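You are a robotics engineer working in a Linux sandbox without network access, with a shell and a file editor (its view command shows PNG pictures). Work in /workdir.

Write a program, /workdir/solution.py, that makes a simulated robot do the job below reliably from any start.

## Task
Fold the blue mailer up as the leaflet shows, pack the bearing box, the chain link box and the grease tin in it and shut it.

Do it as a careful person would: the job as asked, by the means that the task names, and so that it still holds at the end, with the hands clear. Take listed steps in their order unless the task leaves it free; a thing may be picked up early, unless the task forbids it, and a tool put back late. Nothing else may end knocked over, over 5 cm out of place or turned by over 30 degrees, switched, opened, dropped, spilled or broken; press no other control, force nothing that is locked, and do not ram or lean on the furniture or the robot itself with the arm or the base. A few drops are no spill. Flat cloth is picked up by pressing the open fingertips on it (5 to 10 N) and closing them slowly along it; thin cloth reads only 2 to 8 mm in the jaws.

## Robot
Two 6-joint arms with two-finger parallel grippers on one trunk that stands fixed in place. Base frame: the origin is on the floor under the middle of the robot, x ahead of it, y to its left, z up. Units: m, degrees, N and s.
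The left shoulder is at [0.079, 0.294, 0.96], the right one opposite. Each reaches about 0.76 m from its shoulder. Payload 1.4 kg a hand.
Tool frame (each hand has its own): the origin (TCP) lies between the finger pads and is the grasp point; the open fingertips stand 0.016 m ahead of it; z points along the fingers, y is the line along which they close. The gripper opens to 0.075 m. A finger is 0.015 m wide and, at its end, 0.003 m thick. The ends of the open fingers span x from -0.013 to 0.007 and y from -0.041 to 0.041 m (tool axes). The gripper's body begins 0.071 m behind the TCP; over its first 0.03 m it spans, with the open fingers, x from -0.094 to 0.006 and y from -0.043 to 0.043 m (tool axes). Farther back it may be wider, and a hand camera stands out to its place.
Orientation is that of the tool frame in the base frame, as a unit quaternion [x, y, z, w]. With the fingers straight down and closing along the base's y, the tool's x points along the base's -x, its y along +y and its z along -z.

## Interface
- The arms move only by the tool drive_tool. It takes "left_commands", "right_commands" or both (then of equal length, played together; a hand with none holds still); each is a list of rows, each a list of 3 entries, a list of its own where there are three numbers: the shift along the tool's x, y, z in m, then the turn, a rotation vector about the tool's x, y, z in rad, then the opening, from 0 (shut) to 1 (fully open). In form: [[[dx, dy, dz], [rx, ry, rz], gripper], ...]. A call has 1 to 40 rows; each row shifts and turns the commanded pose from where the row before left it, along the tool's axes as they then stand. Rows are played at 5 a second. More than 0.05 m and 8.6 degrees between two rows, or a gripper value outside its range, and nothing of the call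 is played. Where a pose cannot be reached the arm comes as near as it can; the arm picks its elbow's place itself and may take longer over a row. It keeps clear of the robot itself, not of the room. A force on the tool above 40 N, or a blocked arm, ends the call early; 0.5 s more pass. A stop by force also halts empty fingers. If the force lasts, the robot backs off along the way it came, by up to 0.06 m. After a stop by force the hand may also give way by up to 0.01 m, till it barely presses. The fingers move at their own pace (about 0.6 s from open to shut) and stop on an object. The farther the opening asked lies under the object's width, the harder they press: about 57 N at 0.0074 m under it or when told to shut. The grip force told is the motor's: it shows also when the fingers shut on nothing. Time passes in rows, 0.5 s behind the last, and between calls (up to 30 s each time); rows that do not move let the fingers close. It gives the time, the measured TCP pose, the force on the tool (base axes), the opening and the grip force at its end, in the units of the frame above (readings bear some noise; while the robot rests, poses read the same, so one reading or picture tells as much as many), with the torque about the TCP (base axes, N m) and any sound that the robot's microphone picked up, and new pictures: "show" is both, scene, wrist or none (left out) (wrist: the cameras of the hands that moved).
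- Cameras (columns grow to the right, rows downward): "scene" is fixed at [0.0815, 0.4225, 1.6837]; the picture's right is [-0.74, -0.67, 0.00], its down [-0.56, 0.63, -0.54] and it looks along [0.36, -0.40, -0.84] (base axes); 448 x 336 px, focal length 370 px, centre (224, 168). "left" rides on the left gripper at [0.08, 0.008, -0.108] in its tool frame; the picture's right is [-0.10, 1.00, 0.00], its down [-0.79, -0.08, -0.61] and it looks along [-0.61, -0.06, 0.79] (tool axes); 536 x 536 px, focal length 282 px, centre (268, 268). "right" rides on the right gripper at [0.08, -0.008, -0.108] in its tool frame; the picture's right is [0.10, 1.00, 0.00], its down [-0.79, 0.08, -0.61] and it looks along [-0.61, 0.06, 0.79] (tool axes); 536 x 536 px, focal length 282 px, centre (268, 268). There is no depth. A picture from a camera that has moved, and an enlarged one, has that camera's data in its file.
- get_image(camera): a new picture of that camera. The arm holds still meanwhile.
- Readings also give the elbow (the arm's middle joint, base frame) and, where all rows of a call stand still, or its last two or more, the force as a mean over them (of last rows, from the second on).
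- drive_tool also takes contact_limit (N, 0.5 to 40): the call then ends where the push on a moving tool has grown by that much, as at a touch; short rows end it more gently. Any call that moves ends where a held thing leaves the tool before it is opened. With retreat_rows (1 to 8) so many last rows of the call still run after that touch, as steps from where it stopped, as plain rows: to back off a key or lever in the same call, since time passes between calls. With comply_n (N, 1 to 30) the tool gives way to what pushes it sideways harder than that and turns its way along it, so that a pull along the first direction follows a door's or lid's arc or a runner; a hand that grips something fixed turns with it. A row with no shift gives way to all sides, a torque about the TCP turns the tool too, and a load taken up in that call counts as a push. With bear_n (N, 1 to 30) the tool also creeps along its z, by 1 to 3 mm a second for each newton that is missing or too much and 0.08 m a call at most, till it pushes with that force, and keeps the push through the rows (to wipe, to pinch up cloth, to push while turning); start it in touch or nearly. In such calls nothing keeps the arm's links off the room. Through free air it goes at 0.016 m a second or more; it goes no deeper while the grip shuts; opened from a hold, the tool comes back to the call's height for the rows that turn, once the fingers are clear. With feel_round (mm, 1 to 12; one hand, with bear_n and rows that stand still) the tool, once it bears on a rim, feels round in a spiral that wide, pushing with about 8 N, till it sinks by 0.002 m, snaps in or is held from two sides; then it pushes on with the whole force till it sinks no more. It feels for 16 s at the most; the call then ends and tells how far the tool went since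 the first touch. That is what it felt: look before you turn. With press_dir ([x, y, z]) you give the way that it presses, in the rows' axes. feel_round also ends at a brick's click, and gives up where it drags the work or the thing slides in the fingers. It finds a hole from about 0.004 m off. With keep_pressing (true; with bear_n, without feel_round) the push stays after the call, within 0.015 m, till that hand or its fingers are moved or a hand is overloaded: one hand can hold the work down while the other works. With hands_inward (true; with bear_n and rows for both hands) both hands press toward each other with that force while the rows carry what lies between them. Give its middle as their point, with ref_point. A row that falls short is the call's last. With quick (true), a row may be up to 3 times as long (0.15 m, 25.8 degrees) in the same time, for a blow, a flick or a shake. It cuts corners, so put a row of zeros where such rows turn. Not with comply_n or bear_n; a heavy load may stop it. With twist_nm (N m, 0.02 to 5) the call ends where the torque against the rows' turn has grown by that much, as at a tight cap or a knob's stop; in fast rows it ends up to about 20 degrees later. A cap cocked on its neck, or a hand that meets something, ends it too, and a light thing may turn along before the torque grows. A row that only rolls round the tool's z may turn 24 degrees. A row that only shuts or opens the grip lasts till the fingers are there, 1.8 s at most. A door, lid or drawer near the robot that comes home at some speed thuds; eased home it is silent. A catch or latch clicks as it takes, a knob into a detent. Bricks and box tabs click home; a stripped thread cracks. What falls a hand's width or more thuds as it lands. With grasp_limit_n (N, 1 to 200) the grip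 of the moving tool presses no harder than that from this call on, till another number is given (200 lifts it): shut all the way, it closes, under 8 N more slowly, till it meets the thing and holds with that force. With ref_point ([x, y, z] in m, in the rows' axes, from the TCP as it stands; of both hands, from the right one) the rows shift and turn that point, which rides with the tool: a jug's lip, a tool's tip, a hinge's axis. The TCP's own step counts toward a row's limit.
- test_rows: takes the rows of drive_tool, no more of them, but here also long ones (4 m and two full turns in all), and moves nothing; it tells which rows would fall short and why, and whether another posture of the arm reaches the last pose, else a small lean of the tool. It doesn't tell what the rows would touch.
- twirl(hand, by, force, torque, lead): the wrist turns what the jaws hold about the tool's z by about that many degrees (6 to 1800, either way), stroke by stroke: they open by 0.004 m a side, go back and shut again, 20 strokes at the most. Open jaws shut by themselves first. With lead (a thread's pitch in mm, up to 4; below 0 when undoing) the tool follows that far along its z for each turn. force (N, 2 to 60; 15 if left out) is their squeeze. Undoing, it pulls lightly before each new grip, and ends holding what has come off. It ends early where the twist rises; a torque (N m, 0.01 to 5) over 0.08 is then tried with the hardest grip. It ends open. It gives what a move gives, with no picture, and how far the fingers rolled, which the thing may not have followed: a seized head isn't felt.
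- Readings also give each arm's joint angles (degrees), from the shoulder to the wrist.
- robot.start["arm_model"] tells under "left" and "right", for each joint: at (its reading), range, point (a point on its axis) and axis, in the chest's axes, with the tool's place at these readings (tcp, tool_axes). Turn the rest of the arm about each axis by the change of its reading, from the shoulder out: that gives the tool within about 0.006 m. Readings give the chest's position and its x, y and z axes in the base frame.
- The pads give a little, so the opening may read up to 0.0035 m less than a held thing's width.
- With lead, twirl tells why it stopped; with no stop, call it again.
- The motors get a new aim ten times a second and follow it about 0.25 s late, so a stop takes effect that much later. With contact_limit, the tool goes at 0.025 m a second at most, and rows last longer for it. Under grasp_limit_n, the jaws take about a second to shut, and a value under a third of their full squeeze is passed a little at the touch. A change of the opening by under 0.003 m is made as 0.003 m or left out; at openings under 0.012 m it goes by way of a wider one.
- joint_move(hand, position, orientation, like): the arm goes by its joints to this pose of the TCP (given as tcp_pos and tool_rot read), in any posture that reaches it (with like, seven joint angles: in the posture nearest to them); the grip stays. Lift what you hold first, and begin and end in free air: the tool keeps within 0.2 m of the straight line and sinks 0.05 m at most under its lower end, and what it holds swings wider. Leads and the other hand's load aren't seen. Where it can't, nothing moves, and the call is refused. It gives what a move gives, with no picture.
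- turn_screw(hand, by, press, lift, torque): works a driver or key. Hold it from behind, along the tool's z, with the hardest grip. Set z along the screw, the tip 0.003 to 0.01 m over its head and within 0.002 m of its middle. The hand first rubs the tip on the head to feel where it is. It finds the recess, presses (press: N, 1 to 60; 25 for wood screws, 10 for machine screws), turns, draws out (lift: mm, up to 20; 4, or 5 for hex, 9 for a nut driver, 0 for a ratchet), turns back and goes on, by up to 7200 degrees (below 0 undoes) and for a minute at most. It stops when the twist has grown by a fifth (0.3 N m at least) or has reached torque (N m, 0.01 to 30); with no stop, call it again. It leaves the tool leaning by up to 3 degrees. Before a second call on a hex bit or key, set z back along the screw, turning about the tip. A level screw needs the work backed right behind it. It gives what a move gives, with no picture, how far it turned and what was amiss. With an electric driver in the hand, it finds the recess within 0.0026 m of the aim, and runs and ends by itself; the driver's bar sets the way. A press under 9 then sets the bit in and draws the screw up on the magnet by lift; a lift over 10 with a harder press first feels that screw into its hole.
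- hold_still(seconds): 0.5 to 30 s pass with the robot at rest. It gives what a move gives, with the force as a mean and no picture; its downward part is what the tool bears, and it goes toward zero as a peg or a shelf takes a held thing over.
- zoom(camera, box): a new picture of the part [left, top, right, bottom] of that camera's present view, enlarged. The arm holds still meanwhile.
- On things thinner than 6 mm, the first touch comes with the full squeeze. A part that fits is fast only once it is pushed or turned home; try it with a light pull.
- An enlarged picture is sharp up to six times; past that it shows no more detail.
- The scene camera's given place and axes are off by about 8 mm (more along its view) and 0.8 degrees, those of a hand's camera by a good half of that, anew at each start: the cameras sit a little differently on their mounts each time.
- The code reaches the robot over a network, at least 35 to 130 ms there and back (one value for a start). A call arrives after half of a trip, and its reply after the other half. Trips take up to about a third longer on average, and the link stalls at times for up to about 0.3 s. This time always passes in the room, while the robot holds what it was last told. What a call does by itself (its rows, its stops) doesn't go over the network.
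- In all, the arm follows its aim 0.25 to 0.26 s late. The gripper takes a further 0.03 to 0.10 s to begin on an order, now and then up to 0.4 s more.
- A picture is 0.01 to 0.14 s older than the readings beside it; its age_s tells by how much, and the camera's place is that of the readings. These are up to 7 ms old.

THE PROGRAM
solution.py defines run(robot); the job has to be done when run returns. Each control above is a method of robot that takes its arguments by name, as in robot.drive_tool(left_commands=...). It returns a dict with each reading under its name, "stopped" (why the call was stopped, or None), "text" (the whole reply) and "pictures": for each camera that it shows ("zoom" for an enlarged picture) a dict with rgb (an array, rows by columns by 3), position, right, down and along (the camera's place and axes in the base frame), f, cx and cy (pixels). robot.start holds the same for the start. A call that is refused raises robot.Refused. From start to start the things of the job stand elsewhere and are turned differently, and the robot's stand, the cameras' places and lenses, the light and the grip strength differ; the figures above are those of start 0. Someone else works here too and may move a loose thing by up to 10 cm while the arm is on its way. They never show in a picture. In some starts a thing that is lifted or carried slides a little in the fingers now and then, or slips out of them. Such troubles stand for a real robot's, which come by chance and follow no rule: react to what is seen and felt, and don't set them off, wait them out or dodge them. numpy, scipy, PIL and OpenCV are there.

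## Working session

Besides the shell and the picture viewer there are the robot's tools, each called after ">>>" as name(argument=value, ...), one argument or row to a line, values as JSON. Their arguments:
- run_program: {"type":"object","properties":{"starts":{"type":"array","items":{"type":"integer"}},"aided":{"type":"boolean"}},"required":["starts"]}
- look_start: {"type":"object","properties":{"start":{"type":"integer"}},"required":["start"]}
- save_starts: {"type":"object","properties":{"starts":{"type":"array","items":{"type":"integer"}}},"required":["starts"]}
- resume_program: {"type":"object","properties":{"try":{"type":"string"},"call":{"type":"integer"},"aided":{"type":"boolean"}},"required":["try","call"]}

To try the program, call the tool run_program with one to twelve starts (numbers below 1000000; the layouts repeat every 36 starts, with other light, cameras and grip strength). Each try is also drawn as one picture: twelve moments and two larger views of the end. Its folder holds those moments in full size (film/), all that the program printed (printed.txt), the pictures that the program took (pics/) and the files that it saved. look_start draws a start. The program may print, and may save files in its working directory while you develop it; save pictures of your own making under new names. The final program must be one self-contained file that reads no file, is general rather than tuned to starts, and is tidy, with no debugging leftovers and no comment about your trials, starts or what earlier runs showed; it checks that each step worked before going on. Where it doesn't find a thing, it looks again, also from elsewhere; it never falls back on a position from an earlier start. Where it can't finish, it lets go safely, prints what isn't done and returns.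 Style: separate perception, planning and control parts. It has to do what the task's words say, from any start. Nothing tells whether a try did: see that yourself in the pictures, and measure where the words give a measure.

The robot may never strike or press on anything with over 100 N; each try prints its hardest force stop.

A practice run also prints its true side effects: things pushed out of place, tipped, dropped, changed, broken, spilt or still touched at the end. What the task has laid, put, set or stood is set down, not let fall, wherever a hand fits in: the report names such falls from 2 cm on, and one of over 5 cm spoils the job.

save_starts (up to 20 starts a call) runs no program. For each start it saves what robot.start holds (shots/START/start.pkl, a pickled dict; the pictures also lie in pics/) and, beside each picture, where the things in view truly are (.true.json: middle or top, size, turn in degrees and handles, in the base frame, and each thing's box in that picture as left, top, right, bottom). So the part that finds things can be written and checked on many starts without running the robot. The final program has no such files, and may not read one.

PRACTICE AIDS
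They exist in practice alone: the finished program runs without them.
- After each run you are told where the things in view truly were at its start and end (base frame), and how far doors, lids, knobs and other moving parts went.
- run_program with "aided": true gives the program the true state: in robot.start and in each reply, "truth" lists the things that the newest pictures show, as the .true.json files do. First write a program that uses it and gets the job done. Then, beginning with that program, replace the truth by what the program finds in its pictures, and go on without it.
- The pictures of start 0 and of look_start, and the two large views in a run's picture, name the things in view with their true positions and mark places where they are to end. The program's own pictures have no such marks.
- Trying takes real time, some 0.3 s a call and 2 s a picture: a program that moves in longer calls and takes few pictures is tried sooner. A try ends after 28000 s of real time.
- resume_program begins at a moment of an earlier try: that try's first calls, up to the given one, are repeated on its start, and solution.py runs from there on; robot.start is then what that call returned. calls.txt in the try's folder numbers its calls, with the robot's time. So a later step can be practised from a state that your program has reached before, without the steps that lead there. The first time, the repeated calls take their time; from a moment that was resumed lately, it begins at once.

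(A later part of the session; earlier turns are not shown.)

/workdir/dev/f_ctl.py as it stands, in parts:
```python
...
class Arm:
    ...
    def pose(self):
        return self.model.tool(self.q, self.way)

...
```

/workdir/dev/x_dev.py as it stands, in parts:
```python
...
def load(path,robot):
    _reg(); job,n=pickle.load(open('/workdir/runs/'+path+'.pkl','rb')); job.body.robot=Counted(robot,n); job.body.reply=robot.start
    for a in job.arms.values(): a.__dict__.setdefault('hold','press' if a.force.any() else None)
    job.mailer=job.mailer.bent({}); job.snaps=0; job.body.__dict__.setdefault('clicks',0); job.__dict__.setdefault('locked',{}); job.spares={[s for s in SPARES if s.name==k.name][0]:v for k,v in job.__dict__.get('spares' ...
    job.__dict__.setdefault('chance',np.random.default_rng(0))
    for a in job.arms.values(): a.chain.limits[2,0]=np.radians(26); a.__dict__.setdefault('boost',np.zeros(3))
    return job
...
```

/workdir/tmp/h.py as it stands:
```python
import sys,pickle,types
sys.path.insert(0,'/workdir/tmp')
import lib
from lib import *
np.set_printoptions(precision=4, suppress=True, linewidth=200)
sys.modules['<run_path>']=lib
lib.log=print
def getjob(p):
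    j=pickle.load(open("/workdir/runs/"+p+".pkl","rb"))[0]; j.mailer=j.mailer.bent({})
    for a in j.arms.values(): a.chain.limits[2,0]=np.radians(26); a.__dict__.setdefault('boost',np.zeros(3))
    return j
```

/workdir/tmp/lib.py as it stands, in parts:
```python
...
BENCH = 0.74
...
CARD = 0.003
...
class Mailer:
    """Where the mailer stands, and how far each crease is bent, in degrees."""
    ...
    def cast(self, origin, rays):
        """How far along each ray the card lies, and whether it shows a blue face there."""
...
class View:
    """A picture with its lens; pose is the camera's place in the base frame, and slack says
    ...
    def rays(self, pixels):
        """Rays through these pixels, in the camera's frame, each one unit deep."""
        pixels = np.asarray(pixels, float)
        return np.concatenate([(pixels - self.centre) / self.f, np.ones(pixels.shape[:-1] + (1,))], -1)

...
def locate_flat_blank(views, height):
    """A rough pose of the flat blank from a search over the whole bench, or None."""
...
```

View /workdir/runs/079_start0/film.png

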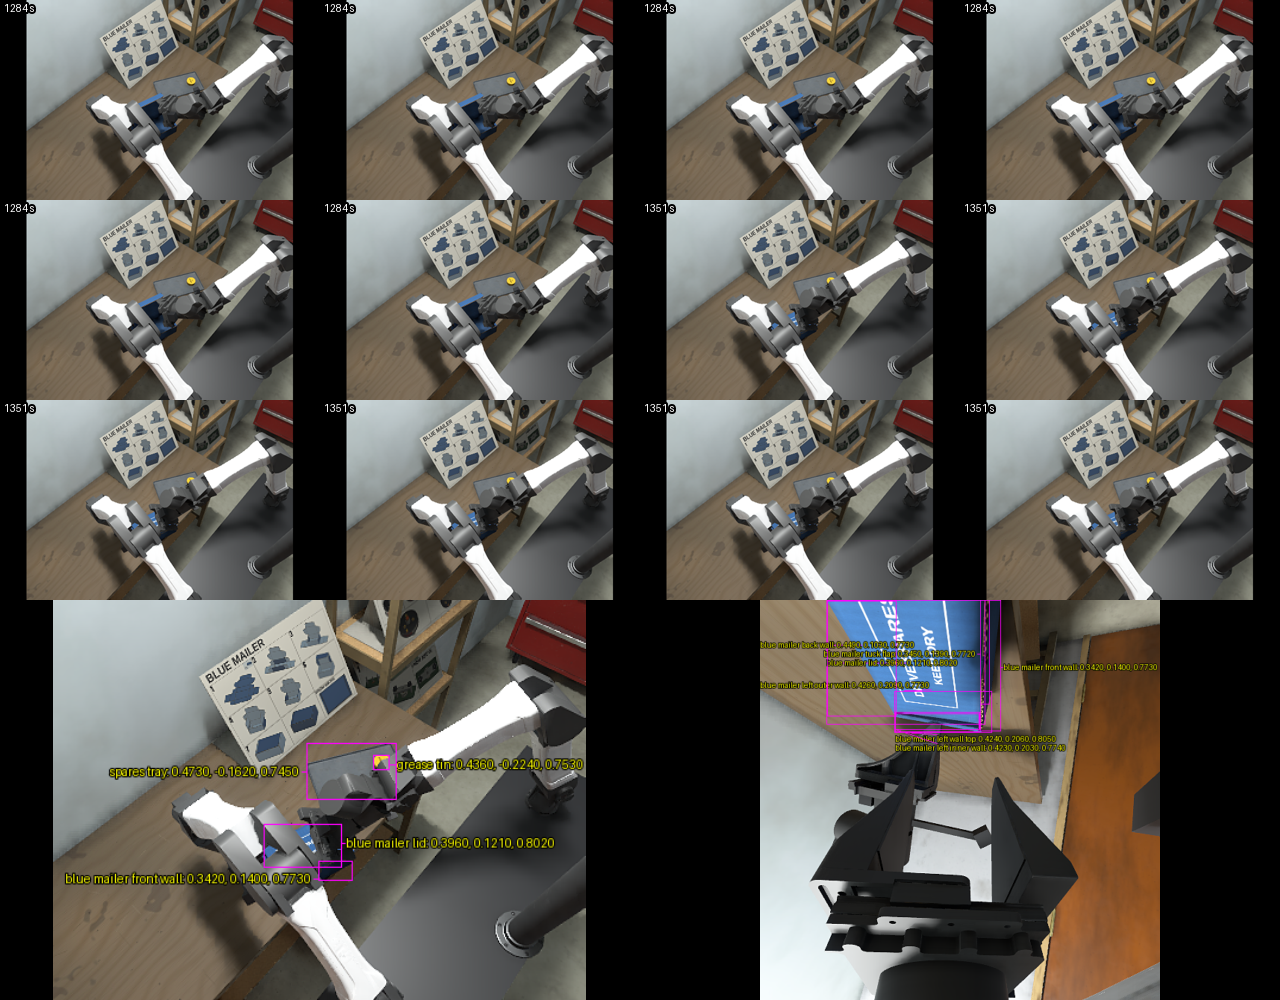

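```bash
cd /workdir; cat dev/d_see.py; sed -n 40,81p dev/d_spares.py; cat dev/b_spares.py
```

```text
# =============================================================================
# Perception
# =============================================================================

class View:
    """A picture with its lens; pose is the camera's place in the base frame, and slack says
    how many times less sure that is than for an arm that hangs free."""

    def __init__(self, picture, pose=None, blockers=np.zeros((0, 4)), slack=1):
        self.blockers, self.slack = blockers, slack
        self.rgb = np.asarray(picture["rgb"])
        self.f, self.centre = picture["f"], np.array([picture["cx"], picture["cy"]])
        self.size = np.array(self.rgb.shape[1::-1])
        self.pose = picture_pose(picture) if pose is None else pose
        self.smooth = cv2.GaussianBlur(self.rgb.astype("f4"), (0, 0), 0.7)
        r, g, b = np.moveaxis(self.smooth, -1, 0)
        self.blue = ((b - r > 0.3 * b + 4) & (b > g) & (b > 25)).astype("f4")
        self.chroma = b - r

    def taken_from(self, pose, blockers):
        """The same lens at another place, to work out what it would show."""
        view = copy(self)
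        view.pose, view.blockers = pose, blockers
        return view

    def pixels(self, local):
        """Pixels of points given in the camera's frame."""
        return self.centre + self.f * local[..., :2] / np.maximum(local[..., 2:], 1e-3)

    def project(self, points):
        return self.pixels(self.pose.inverse() @ points)

    def shows(self, pixels, border=4):
        return np.all((pixels > border) & (pixels < self.size - border), -1)

    def rays(self, pixels):
        """Rays through these pixels, in the camera's frame, each one unit deep."""
        pixels = np.asarray(pixels, float)
        return np.concatenate([(pixels - self.centre) / self.f, np.ones(pixels.shape[:-1] + (1,))], -1)

    def hidden(self, points):
        """Whether one of the robot's arms stands before these points."""
        sight = points - self.pose.p
        reach = np.linalg.norm(sight, axis=1)[:, None]
        centres = self.blockers[:, :3] - self.pose.p
        along = (sight / reach) @ centres.T
        aside = (centres ** 2).sum(1) - along ** 2
        return ((along > 0.03) & (along < reach) & (aside < (self.blockers[:, 3] + 0.004) ** 2)).any(1)

    def on_plane(self, pixels, height):
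        """Where the rays through these pixels meet the level plane at this height."""
        rays = self.rays(pixels) @ self.pose.R.T
        return self.pose.p + rays * (height - self.pose.p[2]) / np.minimum(rays[..., 2:], -1e-3)

    def pixel_jacobian(self, local):
        """Change of the pixels for a shift of points in the camera's frame."""
        jac = np.zeros((len(local), 2, 3))
        jac[:, 0, 0] = jac[:, 1, 1] = self.f / local[:, 2]
        jac[:, :, 2] = -self.f * local[:, :2] / local[:, 2:] ** 2
        return jac


def sample(image, pixels):
    return map_coordinates(image, [pixels[..., 1] - 0.5, pixels[..., 0] - 0.5], order=1, mode="nearest")


def edge_normals(view, local, along, outward):
    """Unit normals in the picture of edges given in the camera's frame."""
    jac = view.pixel_jacobian(local)
    tangent = np.einsum("nij,nj->ni", jac, along)
    normal = np.c_[tangent[:, 1], -tangent[:, 0]]
    normal /= np.linalg.norm(normal, axis=1)[:, None] + 1e-9
    return normal * np.sign(np.einsum("ni,nij,nj->n", normal, jac, outward))[:, None], jac


def find_rim(view, pixels, normal, reach):
    """Along each normal, the offset at which blue card gives way to the bench."""
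    red, blue = view.smooth[..., 0], view.smooth[..., 2]
    step = 0.25 if reach < 5 else 0.5
    offsets = np.arange(-reach, reach + 0.01, step)
    n = normal[:, None]
    line = pixels[:, None] + offsets[:, None] * n
    if reach >= 5:
        score = sample(view.blue, line - 1.5 * n) - sample(view.blue, line + 1.5 * n)
        score *= sample(red, line + 5 * n) > sample(blue, line + 5 * n) * 0.95
        score *= 16 * (1 - 0.4 * np.abs(offsets) / reach)
    else:
        score = sample(blue, line - 0.6 * n) - sample(blue, line + 0.6 * n)
    rows, best = np.arange(len(pixels)), score.argmax(1)
    found = (score[rows, best] > 7) & (best > 0) & (best < len(offsets) - 1) & view.shows(pixels)
    offset = offsets[best]
    if reach < 5:
        k = np.clip(best, 1, len(offsets) - 2)
        a, b, c = score[rows, k - 1], score[rows, k], score[rows, k + 1]
        offset = offset + step * np.clip(0.5 * (a - c) / (a - 2 * b + c - 1e-9), -1, 1)
        edge = pixels + offset[:, None] * normal
        found &= sample(view.blue, edge - 2.5 * normal) > 0.9
        found &= sample(red, edge + 2.5 * normal) > 0.85 * sample(blue, edge + 2.5 * normal)
    return offset, found


def fit_flat_blank(view, guess):
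    """The camera's pose in the flat blank's frame and its information matrix, or None."""
    points, outward = FLAT_RIM
    camera = guess
    for reach in (40, 25, 14, 8, 5, 4, 2.5, 2.5):
        to_camera = camera.inverse()
        local = to_camera @ points
        normal, jac = edge_normals(view, local, np.cross(outward, EZ) @ camera.R, outward @ camera.R)
        offset, found = find_rim(view, view.pixels(local), normal, reach)
        found &= local[:, 2] > 0.03
        if found.sum() < 40:
            return None
        slope = -np.einsum("ni,nij->nj", normal, jac)[found] @ to_camera.R
        rows = np.c_[slope, np.cross(points[found] - camera.p, slope)]
        step, scale = np.zeros(6), max(0.4, reach / 6)
        for k in range(6):
            weight = 1 / (1 + ((offset[found] - rows @ step) / (scale * (4 if k < 2 else 1))) ** 2)
            info = rows.T @ (rows * weight[:, None])
            step = np.linalg.solve(info + np.diag([1e3] * 3 + [1e2] * 3), rows.T @ (weight * offset[found]))
        camera = Pose(camera.p + step[:3], exp_rot(step[3:]) @ camera.R)
    close = np.abs(offset[found] - rows @ step) < 0.6
    if close.sum() < 60 or close.mean() < 0.75:
        return None
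    return camera, info / 0.6 ** 2


def locate_flat_blank(views, height):
    """A rough pose of the flat blank from a search over the whole bench, or None."""
    cell = 0.005
    xs, ys = np.arange(-0.1, 1.1, cell), np.arange(-0.6, 0.9, cell)
    grid = np.stack(np.meshgrid(xs, ys, [height], indexing="ij"), -1)[:, :, 0]
    evidence = np.zeros(grid.shape[:2], "f4")
    for view in views:
        pixels = view.project(grid)
        seen = view.shows(pixels, 1)
        bench = (view.smooth[..., 0] > 1.12 * view.smooth[..., 2] + 2).astype("f4")
        evidence += seen * (sample(view.blue, pixels) - sample(bench, pixels))
    evidence = np.clip(evidence, -1, 1)
    half, best = 66, (0.0, None)
    for yaw in np.arange(-180, 180, 3.0):
        shape = np.zeros((2 * half + 1,) * 2, "u1")
        for panel in PANELS.values():
            corners = (panel.outline @ turn(EZ, yaw).T)[:, 1::-1] / cell + half
            cv2.fillPoly(shape, [np.round(corners * 16).astype("i4")], 1, shift=4)
        template = 2.0 * shape - cv2.dilate(shape, np.ones((9, 9), "u1"))
        score = cv2.matchTemplate(evidence, template.astype("f4"), cv2.TM_CCORR) / np.abs(template).sum()
        i, j = np.unravel_index(score.argmax(), score.shape)
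        if score[i, j] > best[0]:
            best = score[i, j], Pose(grid[i + half, j + half], turn(EZ, yaw))
    return best[1] if best[0] > 0.3 else None


class EdgeSet:
    """The borders between blue and not blue that a view should show of the mailer."""

    def __init__(self, view, camera, mailer, names=PANELS):
        owners = np.array([name for name in names for _ in EDGES[name][0]])
        points = np.vstack([mailer.panels[name] @ EDGES[name][0] for name in names])
        along = np.vstack([EDGES[name][1] @ mailer.panels[name].R.T for name in names])
        local = camera.inverse() @ points
        keep = (local[:, 2] > 0.04) & view.shows(view.pixels(local)) & ~view.hidden(points)
        owners, points, along, local = owners[keep], points[keep], along[keep], local[keep]
        pixels, jac = view.pixels(local), view.pixel_jacobian(local) @ camera.R.T
        tangent = np.einsum("nij,nj->ni", jac, along)
        length = np.linalg.norm(tangent, axis=1)
        normal = np.c_[tangent[:, 1], -tangent[:, 0]] / (length[:, None] + 1e-9)
        probes = np.vstack([pixels + k * normal for k in (0, -2.2, -0.5, 0.5, 2.2)])
        depth, blue = mailer.cast(camera.p, view.rays(probes) @ camera.R.T)
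        depth, blue = depth.reshape(5, -1), blue.reshape(5, -1)
        keep = (depth[0] > local[:, 2] - 0.003) & (length * local[:, 2] > 0.25 * view.f)
        keep &= (blue[1] == blue[2]) & (blue[2] != blue[3]) & (blue[3] == blue[4])
        self.view, self.owners, self.points, self.pixels = view, owners[keep], points[keep], pixels[keep]
        self.normal = normal[keep] * np.where(blue[1][keep], 1, -1)[:, None]
        self.slope = np.einsum("ni,nij->nj", self.normal, jac[keep])

    def search(self, reach):
        """Along each normal, the offset in pixels of the border that the picture shows."""
        offsets = np.arange(-reach - 1, reach + 1.01, 0.5)
        line = self.pixels[:, None] + offsets[:, None] * self.normal[:, None]
        chroma, blue = sample(self.view.chroma, line), sample(self.view.blue, line)
        drop = chroma[:, :-4] - chroma[:, 4:]
        drop *= (blue[:, :-4] > 0.5) & (chroma[:, 4:] < 0.62 * chroma[:, :-4])
        offsets = offsets[2:-2]
        score = np.sqrt(np.maximum(drop, 0)) * (1 - 0.45 * np.abs(offsets) / reach)
        rows, best = np.arange(len(line)), score.argmax(1)
        around = np.clip(best[:, None] + np.arange(-2, 3), 0, len(offsets) - 1)
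        weight = np.maximum(chroma[:, 1:-3] - chroma[:, 3:-1], 0)[rows[:, None], around] ** 2 + 1e-6
        return (weight * offsets[around]).sum(1) / weight.sum(1), drop[rows, best] > 9

    def support(self, reach=2.0):
        offset, found = self.search(reach + 1)
        return found & (np.abs(offset) < reach)


class Sighting:
    """A fit of the mailer to some views: its merit, the share of its edges that show, and
    how unsure, in degrees, each fitted crease and, in m, its place still are."""

    def __init__(self, mailer, edge_sets, doubt, shift):
        self.mailer, self.doubt, self.shift = mailer, doubt, shift
        self.owners = np.concatenate([edges.owners for edges in edge_sets])
        self.shown = np.concatenate([edges.support() for edges in edge_sets])
        self.merit = self.shown.sum() - 0.5 * np.sum(~self.shown)

    def share(self, name=None):
        """The share of the edges that show, of those that move with this crease or of all."""
        chosen = self.shown[np.isin(self.owners, carried_by(name))] if name else self.shown
        return chosen.sum() / (len(chosen) + 2)

    def unsure(self, spread):
        """Those of the creases in spread, and the floor, that the pictures leave in doubt."""
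        names = [name for name, doubt in self.doubt.items()
                 if spread[name] > 3 and (doubt > 2.5 or self.share(name) < 0.5)]
        return names + ["floor"] * bool(self.share() < 0.55 or self.shift > 0.002)


def pixel_rates(mailer, names, owners, points, slope):
    """How edge points move in the picture as the mailer shifts and turns and these creases bend."""
    rates = [slope[:, 0], slope[:, 1], np.cross(points - mailer.pose.p, slope)[:, 2]]
    for name in names:
        hinges = [mailer.crease(panel) for panel in PANELS if crease_of(panel) == name]
        rates.append(np.isin(owners, carried_by(name)) * sum(np.cross(points - hinge, slope) @ axis for hinge, axis in hinges))
    return np.transpose(rates)


def fit_mailer(views, guess, spread, shift=0.01, reaches=(24, 14, 8, 5, 3, 3), panels=PANELS):
    """Fits the mailer's place, and the creases named in spread (degrees), to these panels' edges."""
    names = list(spread)
    first = 3 + len(names)
    firmness = 1 / np.r_[shift, shift, 8 * shift, np.radians(list(spread.values())),
                         np.kron([view.slack for view in views], [0.0006] * 3 + [np.radians(0.2)] * 3)] ** 2
    change = np.zeros(len(firmness))

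    def state():
        pose = Pose(guess.pose.p + [*change[:2], 0], exp_rot(change[2] * EZ) @ guess.pose.R)
        bends = {name: guess.angles[name] + np.degrees(d) for name, d in zip(names, change[3:])}
        fitted = Mailer(pose, guess.angles | bends)
        cameras = [Pose(view.pose.p + d[:3], exp_rot(d[3:]) @ view.pose.R)
                   for view, d in zip(views, change[first:].reshape(-1, 6))]
        return fitted, [EdgeSet(view, camera, fitted, panels) for view, camera in zip(views, cameras)]

    for reach in reaches:
        mailer, edge_sets = state()
        rows, misses = [], []
        for k, edges in enumerate(edge_sets):
            offset, found = edges.search(reach)
            points, slope = edges.points[found], edges.slope[found]
            block = np.zeros((len(points), len(change)))
            block[:, :first] = pixel_rates(mailer, names, edges.owners[found], points, slope)
            block[:, first + 6 * k:first + 6 * k + 6] = -np.c_[slope, np.cross(points - edges.view.pose.p, slope)]
            rows.append(block)
            misses.append(offset[found])
        rows, misses = np.vstack(rows), np.concatenate(misses)
        step, scale = np.zeros(len(change)), max(0.7, reach / 5)
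        for k in range(7):
            weight = 1 / (1 + ((misses - rows @ step) / (scale * max(1, 4 - k))) ** 2) / (2 * scale) ** 2
            info = rows.T @ (rows * weight[:, None]) + np.diag(firmness)
            step = np.linalg.solve(info, rows.T @ (weight * misses) - firmness * change)
        change += step
    sigma = np.sqrt(np.diag(np.linalg.inv(info)))
    return Sighting(*state(), dict(zip(names, np.degrees(sigma[3:]))), max(*sigma[:2], sigma[2] / 8))


def scan_crease(views, mailer, name, spread):
    """The mailer with this crease at the angle, near the present one, at which its edges show best."""
    def merit(bent):
        total = -0.7 * ((bent.angles[name] - mailer.angles[name]) / spread) ** 2
        for view in views:
            offset, found = EdgeSet(view, view.pose, bent).search(6)
            total += np.sum(found / (1 + (offset / 3) ** 2) - 0.3)
        return total

    pace = 2.0 if len(carried_by(name)) > 1 else 4.0
    angles = mailer.angles[name] + np.arange(-2.5 * spread, 2.5 * spread + 1, pace)
    return max((mailer.bent({name: angle}) for angle in angles), key=merit)


def track_mailer(views, guess, spread, shift=0.01):
    """Finds the mailer near a guess; the creases with a wide spread are searched one by one."""
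    loose = [name for name in CREASES if spread.get(name, 0) > 6]
    steady = [name for name in PANELS if not set(lineage(name)) & set(loose)]
    plain = fit_mailer(views, guess, spread, shift)
    if not loose:
        return plain
    mailer = fit_mailer(views, guess, {n: s for n, s in spread.items() if n in steady}, shift, panels=steady).mailer
    for name in loose:
        mailer = scan_crease(views, mailer, name, spread[name])
    return max(plain, fit_mailer(views, mailer, spread, shift, (8, 5, 3, 3)), key=lambda seen: seen.merit)


FINGERTIPS = np.array([[0.0052, -0.039, 0.0158], [0.0052, 0.039, 0.0158]])


def find_fingertips(views, mount):
    """Pixels of the two open fingertips: they are what stays dark in all these pictures."""
    brightest = np.max([view.smooth[..., 2] for view in views], 0)
    tips = []
    for expected in views[0].pixels(mount.inverse() @ FINGERTIPS):
        left, top = (expected - [40, 45]).astype(int)
        patch = cv2.resize(brightest[top:top + 100, left:left + 80], None, fx=4, fy=4,
                           interpolation=cv2.INTER_CUBIC)
        light, dark = np.median(patch[:60]), np.percentile(patch[-60:], 10)
        labels = cv2.connectedComponents((patch < (light + dark) / 2).astype("u1"))[1]
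        rows, columns = np.nonzero(labels == np.bincount(labels[-1][labels[-1] > 0], minlength=2).argmax())
        if light < 1.4 * dark or len(rows) == 0 or rows.min() < 4 or np.sum(rows == rows.min() + 12) > 44:
            return None
        tips.append([left + (columns[rows < rows.min() + 6].mean() + 0.5) / 4, top + rows.min() / 4])
    return np.array(tips)


class Calibration:
    """Finds both arms' errors from hand-camera pictures of the flat blank.

    Each stay of the blank has its own unknown place; the plane it lies in sets the height."""

    SCATTER = np.diag([0.0005 ** 2] * 3 + [np.radians(0.2) ** 2] * 3)

    def __init__(self, models, height):
        self.models, self.height = models, height
        self.sightings, self.stays, self.tips = [], [], {}

    def blank(self, stay=-1):
        x, y, yaw = self.stays[stay]
        return Pose([x, y, self.height], exp_rot(yaw * EZ))

    def new_stay(self, pose):
        self.stays.append(np.array([pose.p[0], pose.p[1], np.radians(heading(pose.R[:, 0]))]))

    def add(self, hand, q, way, camera, info):
        """camera and info: what fit_flat_blank gave."""
        lever = np.eye(6)
        lever[:3, 3:] = skew(camera.R @ [0, 0, 0.14])
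        covariance = np.linalg.inv(info) + lever @ self.SCATTER @ lever.T
        whiten = np.linalg.cholesky(np.linalg.inv(covariance)).T
        self.sightings.append((hand, q, way, camera, whiten, len(self.stays) - 1))

    def _sighting_rows(self, sighting, count):
        hand, q, way, camera, whiten, stay = sighting
        model, blank = self.models[hand], self.blank(stay)
        ours, seen = model.camera(q, way), blank @ camera
        rows = np.zeros((6, count))
        first = 30 * HANDS.index(hand)
        rows[:, first:first + 30] = model.camera_jacobian(q, way)
        rows[:2, 60 + 3 * stay:62 + 3 * stay] = -np.eye(2)
        rows[:, 62 + 3 * stay] = -np.r_[np.cross(EZ, seen.p - blank.p), EZ]
        whiten = whiten @ np.kron(np.eye(2), blank.R.T)
        return whiten @ rows, whiten @ np.r_[seen.p - ours.p, log_rot(seen.R @ ours.R.T)]

    def _tip_rows(self, hand, count):
        view, pixels = self.tips[hand]
        mount = self.models[hand].true_mount()
        local = mount.inverse() @ FINGERTIPS
        rows = np.zeros((4, count))
        first = 30 * HANDS.index(hand) + 12
        for i, jac in enumerate(view.pixel_jacobian(local)):
            rows[2 * i:2 * i + 2, first:first + 6] = (
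                jac @ mount.R.T @ np.c_[skew(FINGERTIPS[i] - mount.p), -np.eye(3)])
        return rows / 0.4, (pixels - view.pixels(local)).ravel() / 0.4

    def solve(self):
        """Fits everything and returns each sighting's misfit, in standard deviations."""
        count = 60 + 3 * len(self.stays)
        firmness = np.r_[1 / ArmModel.SPREAD ** 2, 1 / ArmModel.SPREAD ** 2, np.ones(count - 60)]
        for round_ in range(5):
            drift = np.concatenate([ArmModel.PRIOR - self.models[hand].errors for hand in HANDS])
            info, pull = np.diag(firmness), firmness * np.r_[drift, np.zeros(count - 60)]
            blocks = [self._sighting_rows(s, count) for s in self.sightings]
            misfits = [np.linalg.norm(miss) / np.sqrt(6) for _, miss in blocks]
            for rows, miss in blocks + [self._tip_rows(hand, count) for hand in self.tips]:
                weight = 1.0 if round_ < 2 else 1 / (1 + np.mean(miss ** 2) / 4)
                info += weight * rows.T @ rows
                pull += weight * rows.T @ miss
            step = np.linalg.solve(info, pull)
            for i, hand in enumerate(HANDS):
                self.models[hand].errors += step[30 * i:30 * i + 30]
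            for i, stay in enumerate(self.stays):
                stay += step[60 + 3 * i:63 + 3 * i]
        return np.array(misfits)


        for points, value in ((self.spare.corners, 255), (self.spare.label, 0))[:1 + label]:
            pixels = (self.view.project(self.pose(x) @ points) - self.corner) * 2 - 0.5
            cv2.fillConvexPoly(canvas, cv2.convexHull(np.round(pixels * 8).astype("i4")), value, shift=3)
        drawn = cv2.resize(canvas, (self.size,) * 2, interpolation=cv2.INTER_AREA)
        common = np.sum(drawn * (self.colour * self.open))
        return 1 - common / (np.sum(drawn * self.open) + 255 * np.sum(self.colour * self.open) - common + 0.03 * drawn.sum() + 1)

    def label_shows(self, x):
        """The share of the label's rim at which the picture gets darker outward."""
        rim, outward = (np.array(a) for a in zip(*outline_samples(self.spare.label, 0.004)))
        inner, outer = (sample(self.view.smooth[..., 2], self.view.project(self.pose(x) @ (rim + k * outward)))
                        for k in (-0.002, 0.004))
        return np.mean(inner > 1.15 * outer + 2)

    def fit(self, label):
        """The best pose, with the label up or down, and its merit from 0 to 1."""
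        def merit(x):
            return 1 - self.misfit(x, label) - (0.3 * (1 - self.label_shows(x)) if label else 0.1 * self.spare.faces)

        guesses = [np.r_[(turn(EZ, yaw) @ self.spare.label.mean(0))[:2] / MM * k * label, yaw]
                   for yaw in range(0, 360, 20 if self.spare.faces else 360) for k in (0.8, 0, -0.8)]
        fits = [minimize(self.misfit, x, (label,), "Nelder-Mead",
                         options={"initial_simplex": x + np.vstack([np.diag([3, 3, 8]), np.zeros(3)]), "xatol": 0.3}).x
                for x in sorted(guesses, key=lambda x: self.misfit(x, label))[:6 if label else 2]]
        best = max(fits, key=merit)
        return self.pose(best), merit(best)


def find_spare(view, spare):
    """The spare's pose on the bench and how well it fits there; None if it is not in view."""
    mask = colour_mask(view, spare.colour)
    _, labels, stats, centres = cv2.connectedComponentsWithStats(cv2.dilate(mask, np.ones((5, 5), "u1")))
    fits = []
    for k in 1 + np.argsort(-stats[1:, cv2.CC_STAT_AREA])[:8]:
        place = view.on_plane(centres[k], SPARE_LEVEL)
        area = mask[labels == k].sum() * (np.linalg.norm(place - view.pose.p) / view.f) ** 2
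        if 0.1 < area / np.prod(spare.size[:2]) < 3.5 and 0.15 < place[0] < 0.7 and place[1] > -0.53:
            window = SpareWindow(view, spare, mask, centres[k])
            fits += [window.fit(label) for label in (True, False)[not spare.faces:]]
    return max((fit for fit in fits if fit[1] > 0.5), key=lambda fit: fit[1], default=None)


class Spare:
    """A thing to pack. Its frame has the origin under its middle; a box has a white label on part of its top."""

    def __init__(self, name, colour, size, slot, label=None):
        self.name, self.colour, self.size, self.slot = name, colour, np.array(size) * MM, np.r_[slot, 0] * MM
        self.faces = label is not None
        half = self.size / 2
        outline = ([(x * half[0], y * half[1]) for x, y in ((1, 1), (-1, 1), (-1, -1), (1, -1))] if self.faces else
                   [(turn(EZ, angle) @ EX * half[0])[:2] for angle in range(0, 360, 15)])
        self.corners = np.array([(x, y, z) for x, y in outline for z in (0, self.size[2])])
        self.label = np.array([(x, min(y, (label or 0) * MM), self.size[2]) for x, y in outline])
        grid = np.mgrid[-1:1:9j, -1:1:9j].reshape(2, -1).T
        self.cloud = np.array([np.r_[p * (half[:2] - CARD / 2), z] for p in grid for z in (0.006, self.size[2] - CARD / 2)
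                               if self.faces or p @ p < 1.1])

    def width(self, quarter):
        """Its width between fingers that are turned by this angle from closing along its y."""
        return self.size[int(quarter % 180 == 0)]


SPARE_LEVEL = BENCH + CARD
SPARES = [Spare("chain link box", "green", (60, 36, 17), (0, 0), -1),
          Spare("bearing box", "red", (46, 44, 17), (2, 48), -1),
          Spare("grease tin", "yellow", (46, 46, 18), (2, -47))]
```

```bash
cd /workdir/tmp; cat see.py | head -30; cat > t4.py <<'EOF'
from h import *
import json
rows=[]
for n in range(36):
    st=pickle.load(open(f'/workdir/shots/{n}/start.pkl','rb'))
    V=[View(p) for p in st['pictures'].values()]
    B=locate_flat_blank(V,BENCH+CARD); M=Mailer(B); o=[]
    for k,v in zip(st['pictures'],V):
        px=np.mgrid[:v.size[0]:3,:v.size[1]:3].reshape(2,-1).T+.5
        d,_=M.cast(v.pose.p,v.rays(px)@v.pose.R.T); m=np.isfinite(d).reshape(len(range(0,v.size[0],3)),-1).T.astype('u1')
        r,g,b=np.moveaxis(v.smooth[::3,::3],-1,0); q=(b-r-4)/(b+1e-3)
        ins=cv2.erode(m,np.ones((9,9),'u1'))>0; out=(cv2.dilate(m,np.ones((15,15),'u1'))==0)&(b>25)&(b>g)
        ins&=(q>.15)
        o.append('%s in %s out %s'%(k[0],np.round(np.percentile(q[ins],[5,50]),2) if ins.sum()>30 else '-',[int(1000*(out&(q>t)).mean()) for t in (.1,.15,.2,.3)]))
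    print(n,*o)
EOF
python3 t4.py
```

```text
from h import *
import glob,time
exec(open('/workdir/dev/x_dev.py').read().split("TN=")[1].join(["TN=",""]).split("def angles")[0])
def loadsee(f):
    V,p,R,A,T=pickle.load(open(f,'rb'))
    views=[View(v[0],Pose(v[1],v[2]),*v[3:]) for v in V]
    return views,Mailer(Pose(p,R),A),dict.fromkeys(A,0)|{TN.get(k,k):t['now'] for k,t in T.items() if 'now' in t}
def draw(views,mailers,out,scale=1):
    ims=[]
    for v in views:
        im=cv2.resize(v.rgb[...,::-1].astype('u1'),None,fx=scale,fy=scale,interpolation=cv2.INTER_CUBIC)
        for M,c in zip(mailers,((0,255,0),(0,255,255))):
            e=EdgeSet(v,v.pose,M); ok=e.support()
            for p,o in zip(e.pixels,ok): cv2.circle(im,(int((p[0]+.5)*scale),int((p[1]+.5)*scale)),1,c if o else (0,0,255),-1)
        ims.append(im)
    cv2.imwrite(out,np.hstack(ims))
0 s in [0.41 0.49] out [9, 7, 6, 4] r in - out [19, 15, 14, 13] l in [0.42 0.5 ] out [17, 9, 7, 5]
1 s in [0.26 0.44] out [7, 6, 5, 4] r in [0.41 0.46] out [12, 10, 8, 5] l in [0.42 0.47] out [14, 13, 10, 8]
2 s in [0.45 0.49] out [30, 24, 21, 15] r in - out [17, 16, 15, 12] l in [0.41 0.46] out [12, 11, 8, 6]
3 s in - out [5, 4, 3, 2] r in [0.34 0.38] out [18, 17, 15, 4] l in [0.42 0.47] out [15, 13, 11, 8]
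4 s in [0.24 0.41] out [20, 17, 15, 0] r in [0.4  0.45] out [21, 19, 17, 12] l in [0.4  0.48] out [21, 16, 14, 9]
5 s in [0.3  0.45] out [28, 26, 22, 15] r in [0.39 0.43] out [9, 7, 6, 4] l in [0.43 0.47] out [10, 8, 6, 4]
6 s in [0.44 0.48] out [19, 14, 12, 8] r in - out [21, 20, 19, 15] l in [0.38 0.43] out [10, 8, 7, 3]
7 s in [0.39 0.44] out [4, 3, 2, 0] r in - out [13, 11, 9, 5] l in [0.4  0.45] out [13, 11, 8, 6]
8 s in [0.26 0.41] out [23, 20, 18, 0] r in [0.37 0.42] out [11, 9, 8, 1] l in [0.37 0.42] out [10, 8, 7, 0]
9 s in [0.4  0.44] out [6, 6, 5, 1] r in [0.31 0.36] out [5, 4, 3, 0] l in [0.29 0.34] out [6, 5, 4, 0]
10 s in [0.36 0.48] out [25, 21, 17, 13] r in [0.43 0.47] out [16, 13, 11, 9] l in [0.41 0.47] out [16, 15, 12, 9]
11 s in [0.46 0.48] out [36, 28, 25, 18] r in [0.4  0.49] out [17, 11, 10, 8] l in [0.42 0.46] out [9, 7, 5, 4]
12 s in - out [4, 3, 3, 1] r in - out [19, 17, 16, 6] l in [0.4  0.44] out [6, 6, 5, 4]
13 s in - out [2, 2, 1, 1] r in - out [48, 22, 19, 16] l in [0.36 0.42] out [10, 9, 7, 5]
14 s in [0.48 0.51] out [65, 42, 33, 26] r in [0.47 0.51] out [26, 18, 14, 10] l in [0.49 0.53] out [137, 32, 16, 7]
15 s in [0.34 0.48] out [28, 24, 22, 15] r in [0.4  0.42] out [13, 12, 11, 1] l in [0.37 0.43] out [15, 12, 11, 5]
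16 s in [0.4  0.44] out [14, 11, 10, 5] r in [0.26 0.32] out [18, 16, 8, 0] l in [0.39 0.44] out [14, 12, 9, 6]
17 s in [0.44 0.48] out [38, 29, 26, 19] r in [0.4  0.44] out [10, 9, 7, 4] l in [0.46 0.5 ] out [21, 13, 12, 8]
18 s in - out [7, 6, 6, 3] r in [0.4  0.45] out [12, 10, 9, 6] l in [0.36 0.4 ] out [11, 10, 8, 0]
19 s in [0.44 0.47] out [34, 28, 25, 19] r in [0.4  0.44] out [14, 13, 12, 10] l in [0.36 0.45] out [26, 22, 21, 17]
20 s in [0.45 0.48] out [28, 23, 20, 15] r in [0.39 0.45] out [16, 14, 13, 9] l in [0.37 0.43] out [12, 11, 10, 6]
21 s in [0.34 0.44] out [12, 11, 10, 2] r in [0.35 0.4 ] out [12, 11, 10, 1] l in [0.38 0.43] out [8, 6, 5, 2]
22 s in [0.43 0.46] out [12, 11, 10, 6] r in [0.39 0.44] out [11, 10, 8, 5] l in [0.42 0.5 ] out [29, 18, 13, 7]
23 s in - out [8, 8, 6, 0] r in [0.31 0.36] out [7, 6, 5, 0] l in [0.35 0.4 ] out [6, 5, 4, 0]
24 s in [0.4  0.46] out [27, 25, 21, 15] r in [0.4  0.46] out [15, 12, 10, 7] l in [0.41 0.47] out [17, 14, 13, 8]
25 s in [0.35 0.48] out [23, 19, 17, 11] r in - out [24, 18, 17, 14] l in [0.46 0.5 ] out [19, 11, 9, 7]
26 s in [0.47 0.49] out [18, 13, 11, 8] r in [0.42 0.47] out [16, 13, 11, 8] l in [0.46 0.5 ] out [18, 14, 12, 7]
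27 s in [0.48 0.51] out [58, 39, 33, 26] r in [0.48 0.54] out [178, 28, 17, 10] l in [0.45 0.49] out [13, 11, 9, 6]
28 s in [0.42 0.47] out [9, 8, 7, 5] r in [0.37 0.44] out [19, 17, 15, 10] l in [0.43 0.48] out [14, 11, 10, 7]
29 s in [0.37 0.46] out [12, 11, 9, 6] r in [0.41 0.47] out [14, 12, 10, 7] l in [0.43 0.48] out [14, 12, 11, 6]
30 s in - out [4, 3, 2, 1] r in [0.44 0.48] out [28, 19, 18, 14] l in [0.45 0.49] out [13, 9, 9, 6]
31 s in [0.34 0.49] out [59, 35, 25, 18] r in [0.47 0.52] out [133, 33, 20, 15] l in [0.47 0.52] out [85, 22, 12, 7]
32 s in [0.45 0.48] out [29, 24, 22, 16] r in [0.37 0.41] out [16, 16, 14, 5] l in [0.37 0.42] out [13, 11, 9, 3]
33 s in [0.43 0.46] out [27, 24, 21, 15] r in [0.42 0.46] out [28, 15, 13, 9] l in [0.34 0.45] out [22, 17, 14, 10]
34 s in [0.44 0.47] out [44, 34, 31, 23] r in [0.38 0.42] out [13, 12, 11, 8] l in [0.36 0.42] out [12, 9, 8, 2]
35 s in [0.38 0.45] out [6, 5, 5, 3] r in [0.44 0.48] out [8, 5, 5, 3] l in [0.4  0.44] out [6, 5, 4, 3]
```

```bash
cd /workdir; df -h . | tail -1; du -sh runs; mkdir -p tmp/old1; cp dev/[a-x]_*.py tmp/old1/; cat dev/lib.sh; grep -n "def " dev/y_cal.py dev/y_prim.py | head; grep -h "heard\|SOUND" runs/06[2-5]_start0/log.txt | head -20; python3 - <<'EOF'
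import pickle
s=pickle.load(open('shots/0/start.pkl','rb')); print([k for k in s if k not in('pictures','arm_model')])
EOF
grep -h "STOP" runs/*/log.txt | cut -c1-110 | sort | uniq -c | sort -rn | head
```

```text
/dev/vda        252G  2.8G   79G   4% /
1.3G	runs
cd /workdir; cat dev/[a-w]_*.py > tmp/lib.py
dev/y_cal.py:1:def calib_postures(arm,blank,n,rng):
dev/y_cal.py:19:def park(body,h):
dev/y_cal.py:23:def calibrate(robot,body):
dev/y_cal.py:39:def at(R,point,tool=TIP): return Pose(np.asarray(point)-R@tool,R)
dev/y_cal.py:40:def goto(body,h,pose,gap=None):
dev/y_cal.py:48:def tilted(d,deg,sg):
dev/y_cal.py:50:def hold(body,B,h,xy,R,F=12):
dev/y_prim.py:1:def pusher(d,lean,sg,tilt,gap):
dev/y_prim.py:8:def other(h): return HANDS[1-HANDS.index(h)]
dev/y_prim.py:9:def mv(body,h,steps,speed=.04,rest=1):
   SOUND 370 click, click
   SOUND 393 click, click
['stopped', 'text', 'time_s', 'left_tcp_pos', 'left_tool_rot', 'left_force', 'left_wrist_torque', 'left_finger_gap', 'left_finger_force', 'left_joint angles', 'left_elbow', 'right_tcp_pos', 'right_tool_rot', 'right_force', 'right_wrist_torque', 'right_finger_gap', 'right_finger_force', 'right_joint angles', 'right_elbow', 'chest position', 'chest axes']
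      1 STOP stopped in row 12 (right hand): the held thing left the tool; the comm ['right'] ('left', [0.6, 0.2, -1.0
      1 STOP stopped in row 12 (right hand): the arm was blocked; the commanded pos ['right', 'left'] ('left', [-3.3, 
```

```bash
cd /workdir; grep -rh "commanded pos" runs/*/log.txt runs/*/printed.txt | cut -c1-420 | head -8; grep -rh "out of reach\|robot's body" runs/*/log.txt runs/*/printed.txt | cut -c1-520 | head -4; grep -rh resync runs/*/log.txt | head -5
```

```text
<run_path>.JobFailed: stopped in row 10 (right hand): the arm was blocked; the commanded pose is now the measured one
EXC JobFailed('stopped in row 3 (left hand): the force on the tool passed its limit at 41 N (the readings are from after the stop); the commanded pose is now the measured one') [('fold_side', 1792), ('perform', 1630), ('move', 1535), ('follow', 1527), ('_play', 1511)]
EXC JobFailed('stopped in row 9 (left hand): the held thing left the tool; the commanded pose is now the measured one') [('fold_side', 1824), ('perform', 1662), ('move', 1567), ('follow', 1559), ('_play', 1543)]
EXC JobFailed('stopped in row 8 (left hand): the force on the tool passed its limit at 50 N (the readings are from after the stop); the commanded pose is now the measured one') [('fold_side', 1839), ('perform', 1677), ('move', 1582), ('follow', 1574), ('_play', 1558)]
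down13 front=81.7 back=81.8 outerL=90.3 topL=61.6 innerL=118.1 efL=89.9 gap 9.0 15.8 [-5.4, 0.1, 12.0] 0.7624 stopped in row 5 (left hand): the force on the tool passed its limit at 42 N (the readings are from after the stop); the commanded pose is now the measured one
EXC JobFailed('stopped in row 15 (left hand): the force on the tool passed its limit at 40 N (the readings are from after the stop); the commanded pose is now the measured one') [('raise_wall', 1832), ('perform', 1700), ('go', 1654), ('follow', 1601), ('_play', 1585)]
EXC JobFailed('stopped in row 2 (right hand): the held thing left the tool; the commanded pose is now the measured one') [('roll_side', 1880), ('perform', 1709), ('move', 1614), ('follow', 1606), ('_play', 1590)]
EXC JobFailed('stopped in row 19 (right hand): the held thing left the tool; the commanded pose is now the measured one') [('roll', 1892), ('play', 1713), ('move', 1614), ('follow', 1606), ('_play', 1590)]
    raise JobFailed(reply["stopped"] or [l for l in reply["text"].split("\n") if "out of reach" in l][0])
    raise JobFailed(reply["stopped"] or [l for l in reply["text"].split("\n") if "out of reach" in l][0])
<run_path>.JobFailed: right hand out of reach, approached as far as the arm can: row 5 (row 5: the arm would meet the other arm; short by 0.006 m and 0.0 degrees)
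    raise JobFailed(reply["stopped"] or [l for l in reply["text"].split("\n") if "out of reach" in l][0])
resync left [-0.1 -0.4 -0.4  0.7 -0.1 -0.2]
resync right [ 0.  -0.1 -1.   0.8 -0.1 -0.1]
```

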